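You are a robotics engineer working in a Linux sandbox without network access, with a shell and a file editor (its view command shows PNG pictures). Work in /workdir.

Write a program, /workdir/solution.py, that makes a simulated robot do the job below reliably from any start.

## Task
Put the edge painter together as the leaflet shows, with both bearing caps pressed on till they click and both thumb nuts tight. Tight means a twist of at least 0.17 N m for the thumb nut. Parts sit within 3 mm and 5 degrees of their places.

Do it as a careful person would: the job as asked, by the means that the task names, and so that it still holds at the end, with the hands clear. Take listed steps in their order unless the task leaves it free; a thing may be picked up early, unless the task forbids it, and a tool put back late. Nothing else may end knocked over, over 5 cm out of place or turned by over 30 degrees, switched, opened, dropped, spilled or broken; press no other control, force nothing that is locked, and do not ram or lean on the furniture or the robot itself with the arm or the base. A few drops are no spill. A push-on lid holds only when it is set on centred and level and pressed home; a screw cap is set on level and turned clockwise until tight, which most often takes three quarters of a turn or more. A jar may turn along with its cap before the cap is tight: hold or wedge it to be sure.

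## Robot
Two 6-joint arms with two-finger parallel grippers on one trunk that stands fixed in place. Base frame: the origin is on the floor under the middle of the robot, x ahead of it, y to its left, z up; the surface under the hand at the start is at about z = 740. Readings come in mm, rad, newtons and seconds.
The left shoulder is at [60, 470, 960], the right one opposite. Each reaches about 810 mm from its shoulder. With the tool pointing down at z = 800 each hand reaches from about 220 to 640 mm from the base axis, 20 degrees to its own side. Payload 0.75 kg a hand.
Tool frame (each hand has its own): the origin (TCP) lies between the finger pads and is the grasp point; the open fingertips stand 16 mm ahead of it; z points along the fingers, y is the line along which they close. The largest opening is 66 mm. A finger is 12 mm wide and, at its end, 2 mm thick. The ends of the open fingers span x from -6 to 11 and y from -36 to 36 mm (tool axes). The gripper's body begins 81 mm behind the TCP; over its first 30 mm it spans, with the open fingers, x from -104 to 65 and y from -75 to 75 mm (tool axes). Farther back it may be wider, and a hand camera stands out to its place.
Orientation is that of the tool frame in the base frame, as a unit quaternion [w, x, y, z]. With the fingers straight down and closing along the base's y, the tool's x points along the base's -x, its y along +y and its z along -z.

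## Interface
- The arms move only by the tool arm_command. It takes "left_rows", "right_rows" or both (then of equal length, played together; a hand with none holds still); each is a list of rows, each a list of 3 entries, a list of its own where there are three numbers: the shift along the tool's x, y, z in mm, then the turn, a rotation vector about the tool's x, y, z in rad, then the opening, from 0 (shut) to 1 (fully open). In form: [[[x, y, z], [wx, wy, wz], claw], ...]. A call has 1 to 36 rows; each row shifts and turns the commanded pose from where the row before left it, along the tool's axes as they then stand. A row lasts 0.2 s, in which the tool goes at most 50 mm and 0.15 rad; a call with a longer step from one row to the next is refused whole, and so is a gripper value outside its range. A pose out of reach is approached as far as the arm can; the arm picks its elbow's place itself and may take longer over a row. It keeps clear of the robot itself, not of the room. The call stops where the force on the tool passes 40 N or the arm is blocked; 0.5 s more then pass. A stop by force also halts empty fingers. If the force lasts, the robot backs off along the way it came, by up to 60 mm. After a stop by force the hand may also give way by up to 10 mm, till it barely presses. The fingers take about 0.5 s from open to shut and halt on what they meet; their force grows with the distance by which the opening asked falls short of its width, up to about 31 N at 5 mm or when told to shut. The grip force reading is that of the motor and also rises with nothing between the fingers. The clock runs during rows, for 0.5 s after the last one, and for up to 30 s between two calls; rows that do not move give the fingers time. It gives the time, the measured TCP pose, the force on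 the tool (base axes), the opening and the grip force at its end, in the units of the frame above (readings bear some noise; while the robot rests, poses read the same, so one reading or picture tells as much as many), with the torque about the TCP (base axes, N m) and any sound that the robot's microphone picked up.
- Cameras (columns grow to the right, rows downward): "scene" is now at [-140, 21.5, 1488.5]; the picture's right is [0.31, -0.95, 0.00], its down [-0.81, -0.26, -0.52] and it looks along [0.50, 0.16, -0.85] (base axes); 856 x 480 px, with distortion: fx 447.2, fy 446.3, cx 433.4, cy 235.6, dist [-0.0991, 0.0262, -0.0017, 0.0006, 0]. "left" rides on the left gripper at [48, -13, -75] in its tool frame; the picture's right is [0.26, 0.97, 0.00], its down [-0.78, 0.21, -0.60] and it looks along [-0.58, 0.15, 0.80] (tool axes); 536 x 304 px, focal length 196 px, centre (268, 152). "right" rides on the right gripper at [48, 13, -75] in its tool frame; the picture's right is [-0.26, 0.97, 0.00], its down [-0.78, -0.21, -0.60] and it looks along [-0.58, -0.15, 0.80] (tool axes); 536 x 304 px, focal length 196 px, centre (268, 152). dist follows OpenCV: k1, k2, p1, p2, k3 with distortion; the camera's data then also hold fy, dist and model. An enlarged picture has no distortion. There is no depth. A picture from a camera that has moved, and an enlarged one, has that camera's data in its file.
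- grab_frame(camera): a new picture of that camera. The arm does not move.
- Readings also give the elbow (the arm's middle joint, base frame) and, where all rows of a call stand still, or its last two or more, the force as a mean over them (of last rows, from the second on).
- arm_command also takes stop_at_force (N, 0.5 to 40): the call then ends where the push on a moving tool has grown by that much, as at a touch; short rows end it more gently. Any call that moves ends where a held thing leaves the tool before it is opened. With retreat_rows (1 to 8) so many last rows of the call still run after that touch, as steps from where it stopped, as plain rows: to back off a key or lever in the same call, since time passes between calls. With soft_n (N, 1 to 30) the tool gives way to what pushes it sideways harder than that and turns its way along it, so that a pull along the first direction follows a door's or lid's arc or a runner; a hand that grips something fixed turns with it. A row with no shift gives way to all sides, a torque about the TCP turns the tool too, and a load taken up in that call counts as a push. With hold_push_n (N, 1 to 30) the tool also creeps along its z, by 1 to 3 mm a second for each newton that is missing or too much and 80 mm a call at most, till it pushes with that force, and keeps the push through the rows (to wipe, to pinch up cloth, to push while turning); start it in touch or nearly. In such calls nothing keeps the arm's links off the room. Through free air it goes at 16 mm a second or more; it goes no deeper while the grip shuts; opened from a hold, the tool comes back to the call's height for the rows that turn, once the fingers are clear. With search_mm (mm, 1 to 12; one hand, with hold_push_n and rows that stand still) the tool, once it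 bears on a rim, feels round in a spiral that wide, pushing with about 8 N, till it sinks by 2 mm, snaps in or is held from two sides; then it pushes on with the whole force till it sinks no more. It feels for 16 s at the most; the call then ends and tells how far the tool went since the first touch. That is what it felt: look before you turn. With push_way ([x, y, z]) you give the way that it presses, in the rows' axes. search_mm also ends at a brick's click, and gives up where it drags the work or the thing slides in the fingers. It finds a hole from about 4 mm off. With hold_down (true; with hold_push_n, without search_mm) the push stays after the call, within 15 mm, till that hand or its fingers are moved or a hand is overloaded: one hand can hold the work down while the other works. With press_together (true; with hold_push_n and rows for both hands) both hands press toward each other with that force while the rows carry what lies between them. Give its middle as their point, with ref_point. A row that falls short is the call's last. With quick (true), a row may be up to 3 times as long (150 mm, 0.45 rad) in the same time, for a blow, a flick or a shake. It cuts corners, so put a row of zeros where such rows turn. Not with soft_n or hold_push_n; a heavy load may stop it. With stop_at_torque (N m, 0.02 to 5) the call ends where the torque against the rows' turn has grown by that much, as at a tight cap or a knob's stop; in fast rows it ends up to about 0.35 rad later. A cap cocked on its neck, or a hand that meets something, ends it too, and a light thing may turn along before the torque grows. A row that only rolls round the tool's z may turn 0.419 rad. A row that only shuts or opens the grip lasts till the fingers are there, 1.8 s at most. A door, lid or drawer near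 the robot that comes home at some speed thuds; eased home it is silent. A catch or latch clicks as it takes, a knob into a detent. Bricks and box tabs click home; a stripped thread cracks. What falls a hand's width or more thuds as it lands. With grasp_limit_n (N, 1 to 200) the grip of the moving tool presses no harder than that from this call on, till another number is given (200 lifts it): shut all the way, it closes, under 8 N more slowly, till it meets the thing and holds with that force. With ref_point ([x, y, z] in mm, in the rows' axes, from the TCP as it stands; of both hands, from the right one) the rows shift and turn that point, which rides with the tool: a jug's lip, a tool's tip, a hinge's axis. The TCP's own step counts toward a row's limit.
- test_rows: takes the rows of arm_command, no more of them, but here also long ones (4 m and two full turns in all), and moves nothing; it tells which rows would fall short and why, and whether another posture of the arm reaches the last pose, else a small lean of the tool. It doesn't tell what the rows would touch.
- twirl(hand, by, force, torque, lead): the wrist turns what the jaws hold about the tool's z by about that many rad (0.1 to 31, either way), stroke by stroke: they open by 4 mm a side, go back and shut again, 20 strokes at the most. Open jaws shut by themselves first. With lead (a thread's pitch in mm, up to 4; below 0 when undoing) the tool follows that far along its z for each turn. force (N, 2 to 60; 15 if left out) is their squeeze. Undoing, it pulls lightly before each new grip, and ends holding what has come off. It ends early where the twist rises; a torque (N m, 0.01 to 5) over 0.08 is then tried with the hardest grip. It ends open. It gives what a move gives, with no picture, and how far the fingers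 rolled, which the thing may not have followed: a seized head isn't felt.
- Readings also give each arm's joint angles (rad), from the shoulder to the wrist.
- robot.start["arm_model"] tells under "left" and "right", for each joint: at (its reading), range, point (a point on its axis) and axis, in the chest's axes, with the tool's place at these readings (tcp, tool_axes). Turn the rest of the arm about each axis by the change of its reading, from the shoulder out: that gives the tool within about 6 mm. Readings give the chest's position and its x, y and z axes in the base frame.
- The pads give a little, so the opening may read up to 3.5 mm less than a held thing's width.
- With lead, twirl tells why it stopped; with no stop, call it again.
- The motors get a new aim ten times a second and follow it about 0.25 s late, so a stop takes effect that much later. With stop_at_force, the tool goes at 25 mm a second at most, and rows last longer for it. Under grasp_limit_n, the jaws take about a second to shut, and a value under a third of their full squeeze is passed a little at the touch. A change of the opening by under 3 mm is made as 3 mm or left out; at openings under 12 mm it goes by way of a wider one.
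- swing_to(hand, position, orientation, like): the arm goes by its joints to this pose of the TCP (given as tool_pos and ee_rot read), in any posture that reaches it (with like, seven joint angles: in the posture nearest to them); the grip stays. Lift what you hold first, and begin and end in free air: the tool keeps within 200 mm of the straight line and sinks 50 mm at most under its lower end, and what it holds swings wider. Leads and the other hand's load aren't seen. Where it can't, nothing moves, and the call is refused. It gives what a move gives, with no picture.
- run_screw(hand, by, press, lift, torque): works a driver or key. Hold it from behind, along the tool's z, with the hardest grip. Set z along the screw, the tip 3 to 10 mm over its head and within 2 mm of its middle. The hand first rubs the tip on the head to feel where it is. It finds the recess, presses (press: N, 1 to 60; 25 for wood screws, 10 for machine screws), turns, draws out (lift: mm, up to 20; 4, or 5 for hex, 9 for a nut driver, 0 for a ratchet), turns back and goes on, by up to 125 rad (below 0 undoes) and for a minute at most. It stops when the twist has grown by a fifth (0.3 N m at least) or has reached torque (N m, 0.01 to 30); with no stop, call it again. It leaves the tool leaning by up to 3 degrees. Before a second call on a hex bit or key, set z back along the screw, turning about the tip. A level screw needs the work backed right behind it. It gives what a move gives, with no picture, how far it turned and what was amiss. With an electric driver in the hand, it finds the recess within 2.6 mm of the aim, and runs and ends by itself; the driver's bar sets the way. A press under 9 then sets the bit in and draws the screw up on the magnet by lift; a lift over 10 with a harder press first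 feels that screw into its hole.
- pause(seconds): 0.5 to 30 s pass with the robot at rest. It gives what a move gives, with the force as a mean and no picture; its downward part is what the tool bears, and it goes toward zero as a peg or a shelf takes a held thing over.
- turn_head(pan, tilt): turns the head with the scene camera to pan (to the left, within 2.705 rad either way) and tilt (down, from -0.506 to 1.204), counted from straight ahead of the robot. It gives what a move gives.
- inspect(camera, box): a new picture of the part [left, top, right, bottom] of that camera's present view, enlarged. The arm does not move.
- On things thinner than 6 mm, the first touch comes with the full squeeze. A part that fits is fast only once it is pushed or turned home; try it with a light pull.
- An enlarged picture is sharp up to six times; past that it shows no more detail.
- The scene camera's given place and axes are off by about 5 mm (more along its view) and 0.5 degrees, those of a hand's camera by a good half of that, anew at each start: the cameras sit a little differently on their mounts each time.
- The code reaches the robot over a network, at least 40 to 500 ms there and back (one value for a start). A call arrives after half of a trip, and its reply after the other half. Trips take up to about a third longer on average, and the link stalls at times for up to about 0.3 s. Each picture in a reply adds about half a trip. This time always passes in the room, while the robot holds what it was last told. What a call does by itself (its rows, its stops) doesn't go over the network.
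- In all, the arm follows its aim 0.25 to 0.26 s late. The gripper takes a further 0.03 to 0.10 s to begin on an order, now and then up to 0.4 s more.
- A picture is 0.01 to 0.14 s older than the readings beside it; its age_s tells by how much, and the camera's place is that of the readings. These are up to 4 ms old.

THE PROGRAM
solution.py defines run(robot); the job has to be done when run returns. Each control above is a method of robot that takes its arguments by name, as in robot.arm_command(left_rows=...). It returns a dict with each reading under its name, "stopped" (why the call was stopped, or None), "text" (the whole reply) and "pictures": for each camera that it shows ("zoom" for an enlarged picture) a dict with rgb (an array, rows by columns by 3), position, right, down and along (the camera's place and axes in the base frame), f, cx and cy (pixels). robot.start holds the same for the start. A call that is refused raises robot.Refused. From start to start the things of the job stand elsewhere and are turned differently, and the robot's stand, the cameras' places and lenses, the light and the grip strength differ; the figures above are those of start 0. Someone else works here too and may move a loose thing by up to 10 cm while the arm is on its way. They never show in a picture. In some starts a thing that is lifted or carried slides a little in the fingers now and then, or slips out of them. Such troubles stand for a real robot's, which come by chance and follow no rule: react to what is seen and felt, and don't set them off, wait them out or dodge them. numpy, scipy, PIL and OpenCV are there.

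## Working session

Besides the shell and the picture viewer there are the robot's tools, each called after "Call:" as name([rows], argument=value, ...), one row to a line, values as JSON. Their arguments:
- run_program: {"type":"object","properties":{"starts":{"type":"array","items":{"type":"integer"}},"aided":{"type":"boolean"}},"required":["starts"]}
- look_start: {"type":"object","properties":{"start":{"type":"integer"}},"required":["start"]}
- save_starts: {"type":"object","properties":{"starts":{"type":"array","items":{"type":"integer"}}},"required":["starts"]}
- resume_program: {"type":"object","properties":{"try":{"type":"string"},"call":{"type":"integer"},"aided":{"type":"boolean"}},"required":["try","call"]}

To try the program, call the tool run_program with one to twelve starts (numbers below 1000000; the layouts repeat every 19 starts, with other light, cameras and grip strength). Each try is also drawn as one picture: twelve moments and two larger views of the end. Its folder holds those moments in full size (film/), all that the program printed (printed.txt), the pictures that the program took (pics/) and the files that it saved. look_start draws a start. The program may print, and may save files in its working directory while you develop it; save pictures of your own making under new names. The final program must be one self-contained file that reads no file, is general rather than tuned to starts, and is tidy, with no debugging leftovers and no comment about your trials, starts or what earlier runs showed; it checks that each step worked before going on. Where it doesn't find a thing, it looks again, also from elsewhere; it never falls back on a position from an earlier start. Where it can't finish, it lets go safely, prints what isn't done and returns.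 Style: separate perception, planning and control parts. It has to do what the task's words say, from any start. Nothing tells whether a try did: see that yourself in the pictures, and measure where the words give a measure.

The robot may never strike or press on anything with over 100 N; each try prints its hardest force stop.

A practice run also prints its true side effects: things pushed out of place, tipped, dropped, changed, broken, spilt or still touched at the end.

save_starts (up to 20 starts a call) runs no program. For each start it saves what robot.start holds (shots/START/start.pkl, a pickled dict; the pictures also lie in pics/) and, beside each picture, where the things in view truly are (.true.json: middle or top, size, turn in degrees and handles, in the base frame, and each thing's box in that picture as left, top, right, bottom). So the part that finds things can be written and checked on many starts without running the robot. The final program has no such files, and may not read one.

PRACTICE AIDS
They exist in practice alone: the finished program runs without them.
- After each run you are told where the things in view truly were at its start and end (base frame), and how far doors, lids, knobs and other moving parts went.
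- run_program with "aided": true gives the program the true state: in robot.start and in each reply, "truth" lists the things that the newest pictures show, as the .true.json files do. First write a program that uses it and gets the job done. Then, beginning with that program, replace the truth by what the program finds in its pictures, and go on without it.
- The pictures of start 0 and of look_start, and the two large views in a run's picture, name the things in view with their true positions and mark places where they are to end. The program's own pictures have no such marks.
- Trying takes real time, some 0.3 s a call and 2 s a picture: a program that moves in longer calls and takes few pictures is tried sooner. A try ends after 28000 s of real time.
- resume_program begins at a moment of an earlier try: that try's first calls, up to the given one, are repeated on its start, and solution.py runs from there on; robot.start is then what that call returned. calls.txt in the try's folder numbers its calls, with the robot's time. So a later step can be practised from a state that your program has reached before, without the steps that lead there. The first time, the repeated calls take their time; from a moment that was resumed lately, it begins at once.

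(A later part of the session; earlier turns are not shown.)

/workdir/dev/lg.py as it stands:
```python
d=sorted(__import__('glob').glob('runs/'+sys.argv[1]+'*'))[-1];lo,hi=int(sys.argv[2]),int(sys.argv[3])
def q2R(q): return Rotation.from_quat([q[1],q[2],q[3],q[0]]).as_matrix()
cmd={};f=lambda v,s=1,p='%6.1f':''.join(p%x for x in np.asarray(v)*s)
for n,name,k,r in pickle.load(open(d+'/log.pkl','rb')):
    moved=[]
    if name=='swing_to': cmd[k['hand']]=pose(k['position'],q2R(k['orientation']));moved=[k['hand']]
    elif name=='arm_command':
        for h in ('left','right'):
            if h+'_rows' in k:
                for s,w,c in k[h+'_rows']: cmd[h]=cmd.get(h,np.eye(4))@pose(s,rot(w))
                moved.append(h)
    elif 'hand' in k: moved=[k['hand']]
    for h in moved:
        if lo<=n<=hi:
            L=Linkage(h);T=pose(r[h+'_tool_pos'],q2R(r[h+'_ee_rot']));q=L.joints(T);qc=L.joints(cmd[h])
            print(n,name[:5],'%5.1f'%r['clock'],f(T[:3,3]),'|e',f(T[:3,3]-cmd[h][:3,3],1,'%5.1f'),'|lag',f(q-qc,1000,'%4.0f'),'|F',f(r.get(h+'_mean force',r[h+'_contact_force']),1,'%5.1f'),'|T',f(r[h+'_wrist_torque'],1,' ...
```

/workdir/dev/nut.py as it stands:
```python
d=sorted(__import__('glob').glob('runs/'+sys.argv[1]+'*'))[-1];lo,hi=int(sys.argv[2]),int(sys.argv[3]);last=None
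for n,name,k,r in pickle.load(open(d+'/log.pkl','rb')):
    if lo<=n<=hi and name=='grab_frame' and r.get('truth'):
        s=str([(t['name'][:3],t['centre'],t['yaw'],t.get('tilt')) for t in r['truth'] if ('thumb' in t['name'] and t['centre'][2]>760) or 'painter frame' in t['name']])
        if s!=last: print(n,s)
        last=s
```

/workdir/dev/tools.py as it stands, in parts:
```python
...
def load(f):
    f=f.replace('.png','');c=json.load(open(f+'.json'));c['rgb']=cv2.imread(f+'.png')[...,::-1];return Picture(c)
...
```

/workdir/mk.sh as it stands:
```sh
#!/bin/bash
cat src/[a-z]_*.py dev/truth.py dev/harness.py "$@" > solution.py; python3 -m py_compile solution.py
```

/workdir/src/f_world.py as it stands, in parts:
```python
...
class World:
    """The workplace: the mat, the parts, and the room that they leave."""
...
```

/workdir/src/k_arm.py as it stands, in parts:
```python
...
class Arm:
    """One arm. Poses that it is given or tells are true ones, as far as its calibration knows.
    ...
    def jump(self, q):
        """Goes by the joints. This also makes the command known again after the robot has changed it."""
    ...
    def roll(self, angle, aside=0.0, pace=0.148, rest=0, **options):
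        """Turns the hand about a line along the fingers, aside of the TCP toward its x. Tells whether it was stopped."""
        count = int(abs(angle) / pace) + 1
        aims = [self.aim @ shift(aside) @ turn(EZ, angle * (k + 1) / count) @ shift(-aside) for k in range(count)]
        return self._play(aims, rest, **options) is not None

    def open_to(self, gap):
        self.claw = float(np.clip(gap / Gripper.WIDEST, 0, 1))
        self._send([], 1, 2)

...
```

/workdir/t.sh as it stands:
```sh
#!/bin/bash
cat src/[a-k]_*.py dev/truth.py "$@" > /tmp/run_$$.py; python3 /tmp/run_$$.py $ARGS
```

View /workdir/v/a.png

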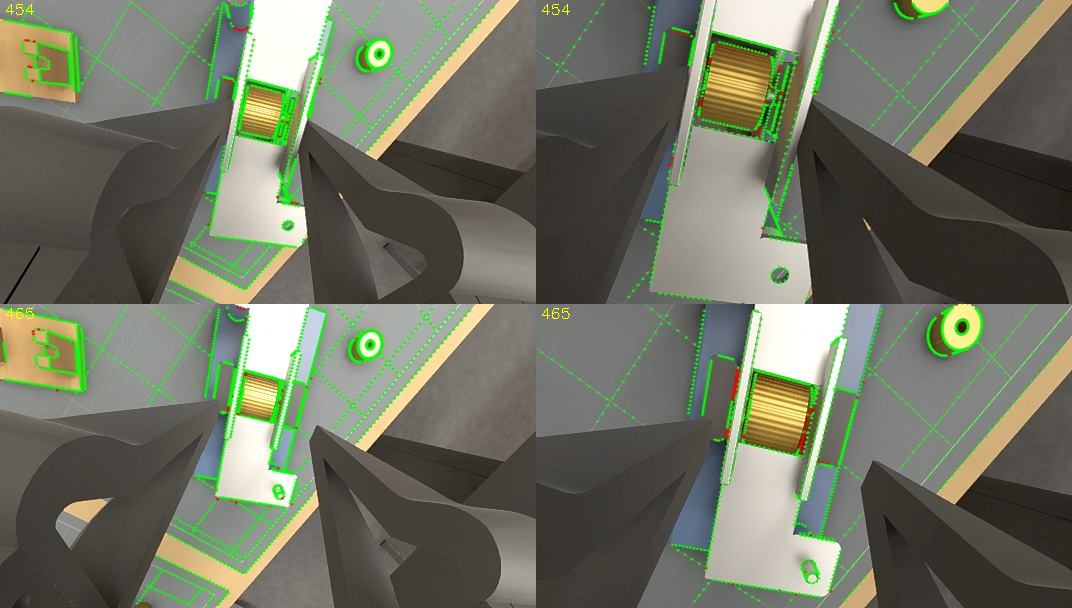

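```bash
cd /workdir && ARGS="022 191 218" ./t.sh dev/lg.py | cut -c1-140; awk '$1>=183 && $1<=223' runs/022*/notes.txt | grep -E "hold|look" | cut -c1-150; python3 - <<'E'
import pickle
for n,name,k,r in pickle.load(open('/workdir/runs/022_start9/log.pkl','rb')):
    if 180<n<224 and name=='grab_frame': print(n,[(t['name'][6:9],t['centre'],t['yaw'],t.get('tilt')) for t in r.get('truth',[]) if 'wiper' in t['name'] or 'trough' in t['name'] or 'frame' in t['name']])
E
```

```text
192 arm_c 267.6  407.3  64.3 798.8 |e  -2.7 -3.4-18.3 |lag    0  29  -1   2   0  -1 |F   2.0  2.5 -0.5 |T  -0.06 -0.02 -0.02 |g 16.0 
193 arm_c 268.5  407.5  63.1 797.7 |e  -2.2 -3.3-11.4 |lag   -0  11  13   1  -6  -1 |F  -3.8 -5.8  0.6 |T   0.04 -0.06  0.02 |g 16.0 
194 arm_c 269.3  407.6  63.1 797.6 |e  -1.9 -2.9-11.4 |lag    0  17   2   0   2  -2 |F  -2.9 -6.1  0.8 |T   0.09 -0.04  0.01 |g 16.0 
195 arm_c 270.9  407.5  62.9 794.6 |e  -0.1  0.3  1.4 |lag    0  -5   6  -0  -5  -0 |F  -2.0 -2.7  7.8 |T  -0.06  0.11 -0.03 |g 16.0 
196 arm_c 273.6  407.9  62.5 787.9 |e   0.3 -0.1 -5.3 |lag   -0  11  -4  -1  -4   6 |F  -0.6 -2.8  0.2 |T   0.13 -0.05 -0.01 |g 16.0 
197 arm_c 274.4  407.9  62.6 787.9 |e  -1.8 -3.1-12.9 |lag   -1  21  -2   2   3  -0 |F  -1.0 -4.5 -0.2 |T   0.10 -0.06  0.01 |g 16.0 
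198 arm_c 275.6  408.6  63.2 786.9 |e   0.4 -1.5 -7.8 |lag   -2  14  -3  -0  -2   4 |F   3.4  4.4  5.5 |T  -0.03  0.15 -0.06 |g 16.0 
199 arm_c 276.3  408.6  63.2 786.9 |e  -2.1 -3.2-11.3 |lag    1  15   5  -1  -1   2 |F  -2.1 -4.1  1.9 |T  -0.01 -0.03  0.00 |g 16.0 
200 arm_c 277.9  409.4  63.9 786.0 |e   0.7  1.0  2.8 |lag   -0  -6   3  -0  -6   3 |F  -0.1 -2.0  5.8 |T  -0.02  0.09 -0.06 |g 16.0 
201 arm_c 280.6  409.9  63.9 785.5 |e   1.2  1.0  2.3 |lag    1   3 -14  -5   8   4 |F  -0.5 -1.3 10.1 |T  -0.05  0.00 -0.10 |g 16.0 
202 arm_c 283.4  409.5  64.2 785.1 |e   0.8  1.3  1.9 |lag   -0   1  -7   1   1   2 |F  -1.5 -3.0  8.1 |T   0.15  0.03  0.10 |g 16.0 
203 arm_c 286.2  409.9  63.7 785.0 |e   1.2  0.8  1.8 |lag   -1  -2  -1  -1  -4   3 |F   1.1  1.5 13.7 |T  -0.09  0.25 -0.08 |g 16.0 
204 arm_c 286.9  409.7  63.8 785.2 |e  -3.5 -7.1-32.3 |lag   -1  48   4  -0  -5   2 |F   4.2  6.0  1.7 |T  -0.04  0.06 -0.02 |g 16.0 
205 arm_c 287.9  407.9  63.8 790.4 |e  -2.8 -6.8-37.8 |lag    0  59   2  -7 -11  14 |F   3.4  7.0 -2.4 |T   0.05 -0.06 -0.01 |g 16.0 
208 arm_c 289.3  404.6  63.2 795.6 |e  -2.9 -1.5-10.0 |lag    4   9  14  -6 -10  10 |F  -4.0 -8.2  1.4 |T   0.08 -0.06  0.02 |g 16.0 
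209 arm_c 290.3  406.0  63.6 795.5 |e  -4.3 -1.9-10.2 |lag    4  -3  38   1 -21   6 |F  -4.2 -6.4  1.2 |T   0.10 -0.04  0.03 |g 16.0 
210 arm_c 291.1  408.6  65.1 796.7 |e  -4.7 -4.8-24.8 |lag    2  33  11   1  -4   5 |F   0.4  0.9 -0.4 |T  -0.10  0.02  0.00 |g 16.0 
211 arm_c 291.8  408.4  64.7 795.3 |e  -2.1 -4.7-24.8 |lag   -0  30  20  -4 -19   2 |F   4.1  6.9  3.2 |T  -0.09  0.07 -0.02 |g 16.0 
212 arm_c 292.6  408.4  64.6 795.3 |e  -1.9 -2.6-10.5 |lag    0  10  12   1  -6   3 |F  -3.6 -3.8  3.1 |T   0.00  0.00 -0.05 |g 16.0 
213 arm_c 294.2  409.3  65.0 794.2 |e   1.3  1.7  6.2 |lag    0 -14   8  -2  -9   2 |F  -1.4 -2.3 11.0 |T  -0.05  0.09 -0.04 |g 16.0 
214 arm_c 296.9  409.5  64.2 786.9 |e   1.5  0.9 -1.1 |lag    0   1   3  -6 -12   8 |F  -0.8  0.7  5.3 |T   0.12 -0.14  0.01 |g 16.0 
215 arm_c 299.7  409.1  64.2 786.0 |e   1.1  0.9 -2.0 |lag   -2   7  -7   3  -5  -3 |F  -0.3 -0.5  5.7 |T   0.12 -0.08  0.02 |g 16.0 
216 arm_c 300.4  409.5  64.6 786.1 |e  -1.5 -2.3-10.3 |lag    1  12  10  -2  -7   2 |F   1.4  2.5  4.2 |T  -0.11 -0.05 -0.01 |g 16.0 
217 arm_c 301.8  409.9  64.6 784.9 |e   0.6  0.5  0.8 |lag    1  -4   6  -5  -8   1 |F  -3.5 -5.5  7.4 |T   0.13 -0.19  0.02 |g 16.0 
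218 arm_c 302.9  409.6  65.9 790.7 |e  -3.8 -4.1-17.4 |lag    2  29  -5   0  10   3 |F  -5.9 -7.2 -0.3 |T   0.07 -0.01  0.03 |g 16.0 
183 look right [-0.1 -0.1 -0.0 | 0.0 -0.0 0.0] sup 0.83 n 451 de77 0.8s
183 hold wiper [0.6 -0.2 0.1 | -0.1 -0.5 -0.2] 0.85 114
188 look right [-0.2 -0.1 0.1 | 0.1 0.1 -0.1] sup 0.82 n 1360 fr79 de83 0.9s
188 hold wiper [1.7 0.2 -1.4 | 0.9 1.5 1.2] 0.80 114
191 look right [-0.2 0.0 0.1 | 0.0 0.0 -0.0] sup 0.82 n 1162 fr79 de85 0.8s
191 hold wiper [0.9 -0.0 -0.7 | 0.5 0.8 0.2] 0.80 134
207 look right [0.2 -0.1 -0.0 | 0.0 -0.0 -0.0] sup 0.80 n 1054 fr77 0.9s
207 hold wiper [0.9 -0.4 0.9 | 0.6 6.0 0.6] 0.82 116
223 look right [-0.3 -0.1 -0.1 | 0.0 -0.0 -0.1] sup 0.74 n 1472 fr70 de84 0.9s
182 [('ain', [404.0, 94.0, 772.0], -65.0, 0), ('tro', [404.0, 94.0, 763.0], -66.0, 0), ('wip', [559.0, -151.0, 751.0], 90.0, 0)]
187 [('ain', [404.0, 94.0, 772.0], -65.0, 0), ('tro', [404.0, 94.0, 763.0], -66.0, 0), ('wip', [415.0, 70.0, 808.0], 115.0, 0)]
190 [('ain', [404.0, 94.0, 772.0], -65.0, 0), ('tro', [404.0, 94.0, 763.0], -66.0, 0), ('wip', [416.0, 71.0, 789.0], 115.0, 1)]
206 [('ain', [404.0, 94.0, 772.0], -65.0, 0), ('tro', [404.0, 94.0, 763.0], -65.0, 0), ('wip', [415.0, 71.0, 780.0], 116.0, 1)]
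222 [('ain', [404.0, 94.0, 772.0], -65.0, 0), ('tro', [404.0, 94.0, 763.0], -64.0, 0), ('wip', [416.0, 70.0, 775.0], 116.0, 0)]
```

```bash
cd /workdir && python3 - <<'E'
import cv2,numpy as np
d='runs/022_start9/'
ims=[cv2.resize(cv2.imread(d+'L%03d.jpg'%n)[20:290,536+110:536+430],None,fx=1.9,fy=1.9,interpolation=cv2.INTER_CUBIC) for n in (183,188,191,207)]
cv2.imwrite('v/a.png',np.vstack([np.hstack(ims[:2]),np.hstack(ims[2:])]))
import pickle
for n,name,k,r in pickle.load(open('/workdir/runs/022_start9/log.pkl','rb')):
    if n==4: print([(t['name'],t['size']) for t in r['truth']][:9])
E
```

```text
[('edge painter frame', [160.0, 84.0, 65.0]), ('paint trough', [56.0, 36.0, 22.0]), ('paint roller', [32.0, 56.0, 32.0]), ('paint wiper', [17.0, 29.0, 22.0]), ('guide deck', [152.0, 81.0, 17.0]), ('bearing cap', [30.0, 10.0, 12.0]), ('bearing cap', [30.0, 10.0, 12.0]), ('thumb nut', [22.0, 22.0, 14.0]), ('thumb nut', [22.0, 22.0, 14.0])]
```

View /workdir/v/a.png

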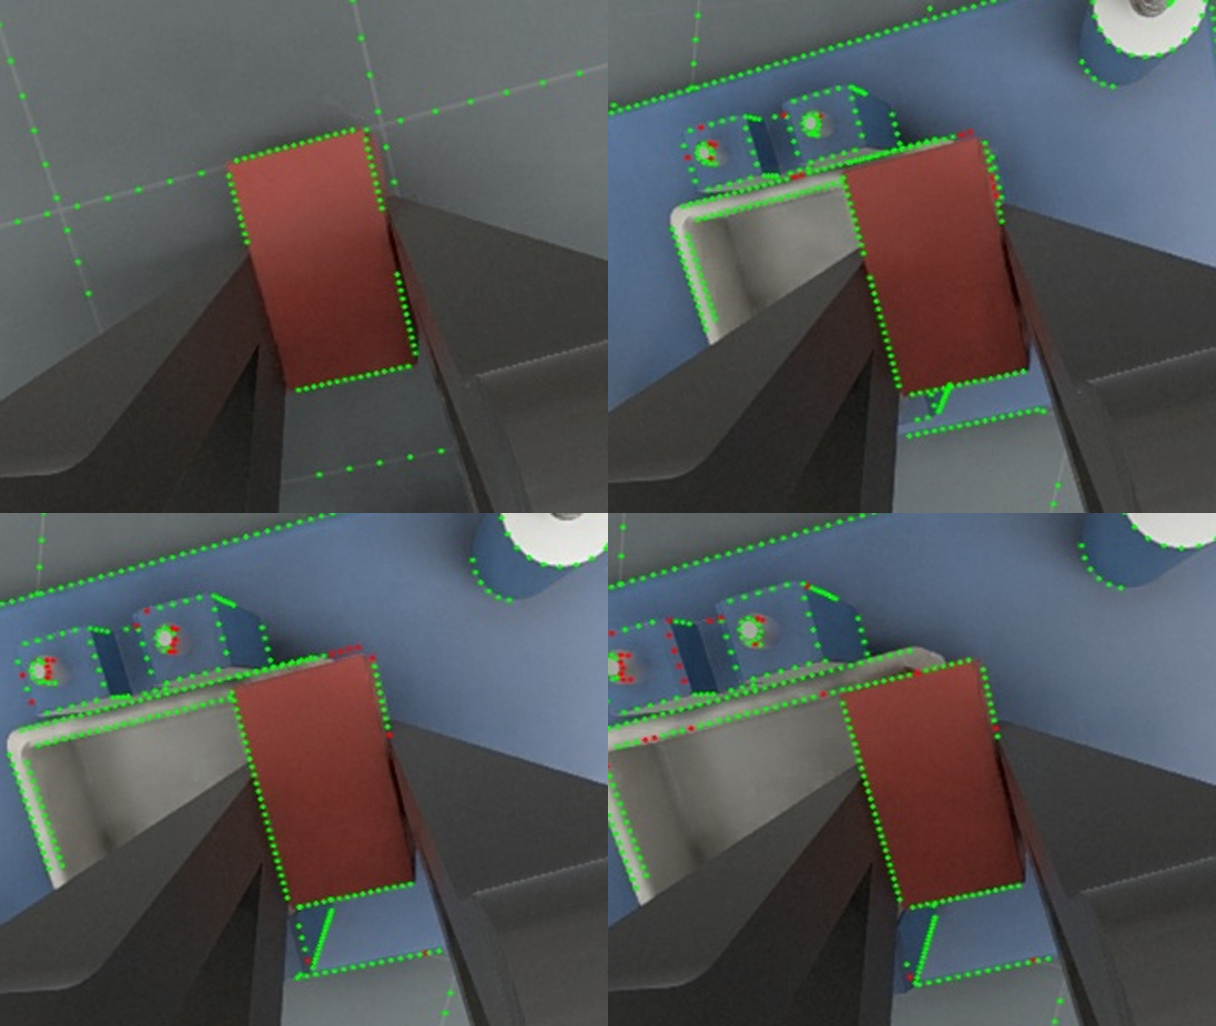

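```bash
cd /workdir && ARGS="022 560 733" ./t.sh dev/nut.py | cut -c1-150 | sed -n '1,4p;12,20p'; cat > dev/x2.py <<'E'
def yaw(robot):
    t=robot.grab_frame(camera='left')['truth']
    f=[x for x in t if 'painter frame' in x['name']][0]
    return [(n['yaw']-f['yaw'])%360 for n in t if 'thumb' in n['name'] and n['centre'][2]>760]
def main(robot):
    w=World();st=dict(robot.start);st['pictures']=robot.grab_frame(camera='left')['pictures'];robot.start=st
    arm=Arm(robot,w,'left');arm.claw=31/66;arm.jump(arm.q);arm.open_to(31)
    arm.roll(-0.3,3.5,rest=1)
    print('start',yaw(robot));arm.open_to(0)
    for sign,count in ((-1,9),(1,11)):
        for k in range(count):
            tw=[]
            for j in range(3):
                arm.roll(0.025*sign,3.5,rest=2);tw.append(arm.twist)
            print('%.2f'%arm.q[5],np.array(tw),yaw(robot),arm.gap)
E
./mk.sh dev/x2.py
```

```text
565 [('edg', [401.0, 98.0, 772.0], -66.0, 0), ('thu', [350.0, 143.0, 800.0], 83.0, 0)]
576 [('edg', [401.0, 98.0, 772.0], -66.0, 0), ('thu', [350.0, 143.0, 800.0], 17.0, 0)]
586 [('edg', [400.0, 98.0, 772.0], -65.0, 0), ('thu', [349.0, 143.0, 800.0], 17.0, 0)]
597 [('edg', [400.0, 98.0, 772.0], -65.0, 0), ('thu', [349.0, 142.0, 800.0], 16.0, 0)]
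682 [('edg', [400.0, 99.0, 772.0], -65.0, 0), ('thu', [451.0, 54.0, 802.0], 56.0, 0), ('thu', [348.0, 143.0, 800.0], 17.0, 0)]
690 [('edg', [400.0, 99.0, 772.0], -65.0, 0), ('thu', [451.0, 54.0, 801.0], 115.0, 0), ('thu', [348.0, 143.0, 800.0], 17.0, 0)]
702 [('edg', [400.0, 99.0, 772.0], -65.0, 0), ('thu', [451.0, 55.0, 800.0], 174.0, 0), ('thu', [348.0, 143.0, 800.0], 17.0, 0)]
712 [('edg', [399.0, 98.0, 772.0], -66.0, 0), ('thu', [449.0, 53.0, 800.0], 119.0, 0), ('thu', [348.0, 143.0, 800.0], 16.0, 0)]
721 [('edg', [398.0, 98.0, 772.0], -66.0, 0), ('thu', [449.0, 53.0, 800.0], 116.0, 0), ('thu', [348.0, 144.0, 800.0], 16.0, 0)]
```

Call:
resume_program(try="022_start9", call=727, aided=true)

```text
start 9: the program ran to its end; ended at 1064 s after 86 calls; force stops 0; side effects: edge nut0 is still touched; picture: runs/023_start9/film.png
truly, at the start (base frame, mm): edge painter frame middle [530.0, 20.0, 772.0], turned -90.0 degrees; paint trough middle [611.0, 77.0, 751.0], turned -88.0 degrees; paint roller middle [560.0, 167.0, 764.0], turned -61.0 degrees; paint wiper middle [630.0, -89.0, 751.0], turned 17.0 degrees; guide deck middle [490.0, -169.0, 748.0], turned 96.0 degrees; bearing cap middle [343.0, -108.0, 745.0], turned 18.0 degrees; bearing cap middle [335.0, -200.0, 745.0], turned 106.0 degrees; thumb nut middle [354.0, -1.0, 747.0], turned 53.0 degrees; thumb nut middle [427.0, 73.0, 747.0], turned -30.0 degrees; knurled handle nut middle [365.0, 360.0, 748.0], turned -90.0 degrees; knurled handle nut middle [420.0, 360.0, 748.0], turned -90.0 degrees; case lid middle [490.0, -400.0, 767.0], turned 0.0 degrees; roller cradle middle [560.0, 167.0, 754.0], turned -61.0 degrees; oval turn lock middle [495.0, 345.0, 749.0], turned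 -90.0 degrees; rivet cap middle [365.0, 421.0, 745.0], turned -90.0 degrees; rivet cap middle [420.0, 421.0, 745.0], turned -90.0 degrees
truly, at the end (base frame, mm): edge painter frame middle [402.0, 102.0, 772.0], turned -62.0 degrees; paint trough middle [402.0, 102.0, 763.0], turned -61.0 degrees; paint roller middle [402.0, 102.0, 779.0], turned 118.0 degrees; paint wiper middle [415.0, 78.0, 775.0], turned 119.0 degrees; guide deck middle [402.0, 101.0, 798.0], turned -62.0 degrees; bearing cap middle [381.0, 91.0, 792.0], turned 118.0 degrees; bearing cap middle [423.0, 112.0, 793.0], turned 118.0 degrees; thumb nut middle [456.0, 60.0, 800.0], turned 116.0 degrees; thumb nut middle [348.0, 143.0, 800.0], turned 20.0 degrees; roller cradle middle [558.0, 170.0, 754.0], turned -61.0 degrees; oval turn lock middle [495.0, 345.0, 749.0], turned -90.0 degrees; knurled handle nut middle [420.0, 360.0, 748.0], turned -90.0 degrees; knurled handle nut middle [365.0, 360.0, 748.0], turned -90.0 degrees; name card frame middle [580.0, 350.0, 744.0], turned -90.0 degrees; short divider middle [340.0, -640.0, 762.0], turned -90.0 degrees; short divider middle [372.0, -640.0, 762.0], turned -90.0 degrees
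start [182.0, 81.0]
2.89 [-0.08 -0.12 -0.05] [187.0, 82.0] 20.9
2.97 [-0.08 -0.09 -0.13] [189.0, 82.0] 20.9
3.05 [-0.11 -0.12 -0.1 ] [190.0, 82.0] 20.9
3.06 [-0.02 -0.05 -0.01] [190.0, 82.0] 20.9
3.06 [-0.01 -0.02 -0.05] [190.0, 82.0] 20.9
3.06 [-0.08 -0.06 -0.06] [190.0, 82.0] 21.3
3.06 [-0.03 -0.12 -0.1 ] [190.0, 82.0] 21.3
3.06 [-0.08 -0.05 -0.08] [189.0, 81.0] 21.3
3.06 [-0.02  0.02 -0.01] [190.0, 82.0] 21.7
2.99 [0.07 0.1  0.1 ] [185.0, 82.0] 21.7
2.92 [0.06 0.08 0.08] [182.0, 82.0] 21.7
2.84 [0.08 0.1  0.06] [180.0, 82.0] 21.7
2.76 [0.13 0.11 0.08] [179.0, 82.0] 21.7
2.69 [0.1  0.08 0.05] [179.0, 82.0] 21.7
2.61 [ 0.04 -0.17 -0.05] [179.0, 82.0] 21.3
2.54 [0.01 0.07 0.08] [179.0, 82.0] 20.9
2.47 [0.06 0.05 0.09] [178.0, 82.0] 20.9
2.40 [0.14 0.11 0.14] [178.0, 82.0] 20.9
2.32 [0.07 0.13 0.09] [178.0, 82.0] 20.9
2.23 [-0.02 -0.07 -0.06] [178.0, 82.0] 19.8
calls 86 clock 1064 real 64
```

```bash
cd /workdir && ls && wc -l src/*.py && cat mk.sh rs.sh t.sh && ls dev runs | head -100
```

```text
__pycache__
data
dev
mj.py
mk.sh
mont.py
old
pics
r.sh
rs.sh
runs
shots
solution.py
src
start0
t.sh
v
    98 src/a_geom.py
    63 src/b_kin.py
   148 src/c_shape.py
   239 src/d_parts.py
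   233 src/e_fit.py
    71 src/f_world.py
    67 src/g_calib.py
   116 src/g_find.py
   213 src/h_sight.py
   234 src/j_plan.py
   260 src/k_arm.py
   255 src/l_skills.py
   105 src/m_job.py
  2102 total
#!/bin/bash
cat src/[a-z]_*.py dev/truth.py dev/harness.py "$@" > solution.py; python3 -m py_compile solution.py
#!/bin/bash
# rs.sh RUN CALL [extra files]: build a solution that resumes from a saved state
d=$(ls -d runs/$1* | tail -1); n=$2; shift; shift
echo "STATE=($n,'$(base64 -w0 $d/state_$n.pkl)')" > /tmp/state.py; ./mk.sh /tmp/state.py "$@"
#!/bin/bash
cat src/[a-k]_*.py dev/truth.py "$@" > /tmp/run_$$.py; python3 /tmp/run_$$.py $ARGS
dev:
base0.py
bundle.py
cams5.pkl
cams6.pkl
cams7.pkl
cams8.pkl
e1.py
e2.py
e3.py
e4.py
e5.py
e6.py
grid.py
harness.py
kin0.py
lf.py
lg.py
lj.py
lq.py
lr.py
m1.py
m2.py
m3.py
nut.py
par.pkl
parts0.py
pics.py
rect.py
stitch.py
t1.py
t10.py
t11.py
t12.py
t13.py
t14.py
t15.py
t16.py
t17.py
t2.py
t20.py
t21.py
t22.py
t3.py
t4.py
t5.py
t6.py
t7.py
t8.py
t9.py
tools.py
truth.py
x1.py
x2.py

runs:
002_start1
003_start1
004_start1
005_start1
006_start1
007_start1
008_start1
009_start19
009_start20
009_start21
009_start22
009_start23
009_start24
009_start25
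009_start26
009_start27
009_start28
010_start29
010_start30
010_start31
010_start32
010_start33
010_start34
010_start35
010_start36
010_start37
011_start1
012_start1
013_start1
014_start1
015_start1
016_start1
017_start1
018_start1
019_start1
020_start9
021_start9
022_start9
023_start9
```

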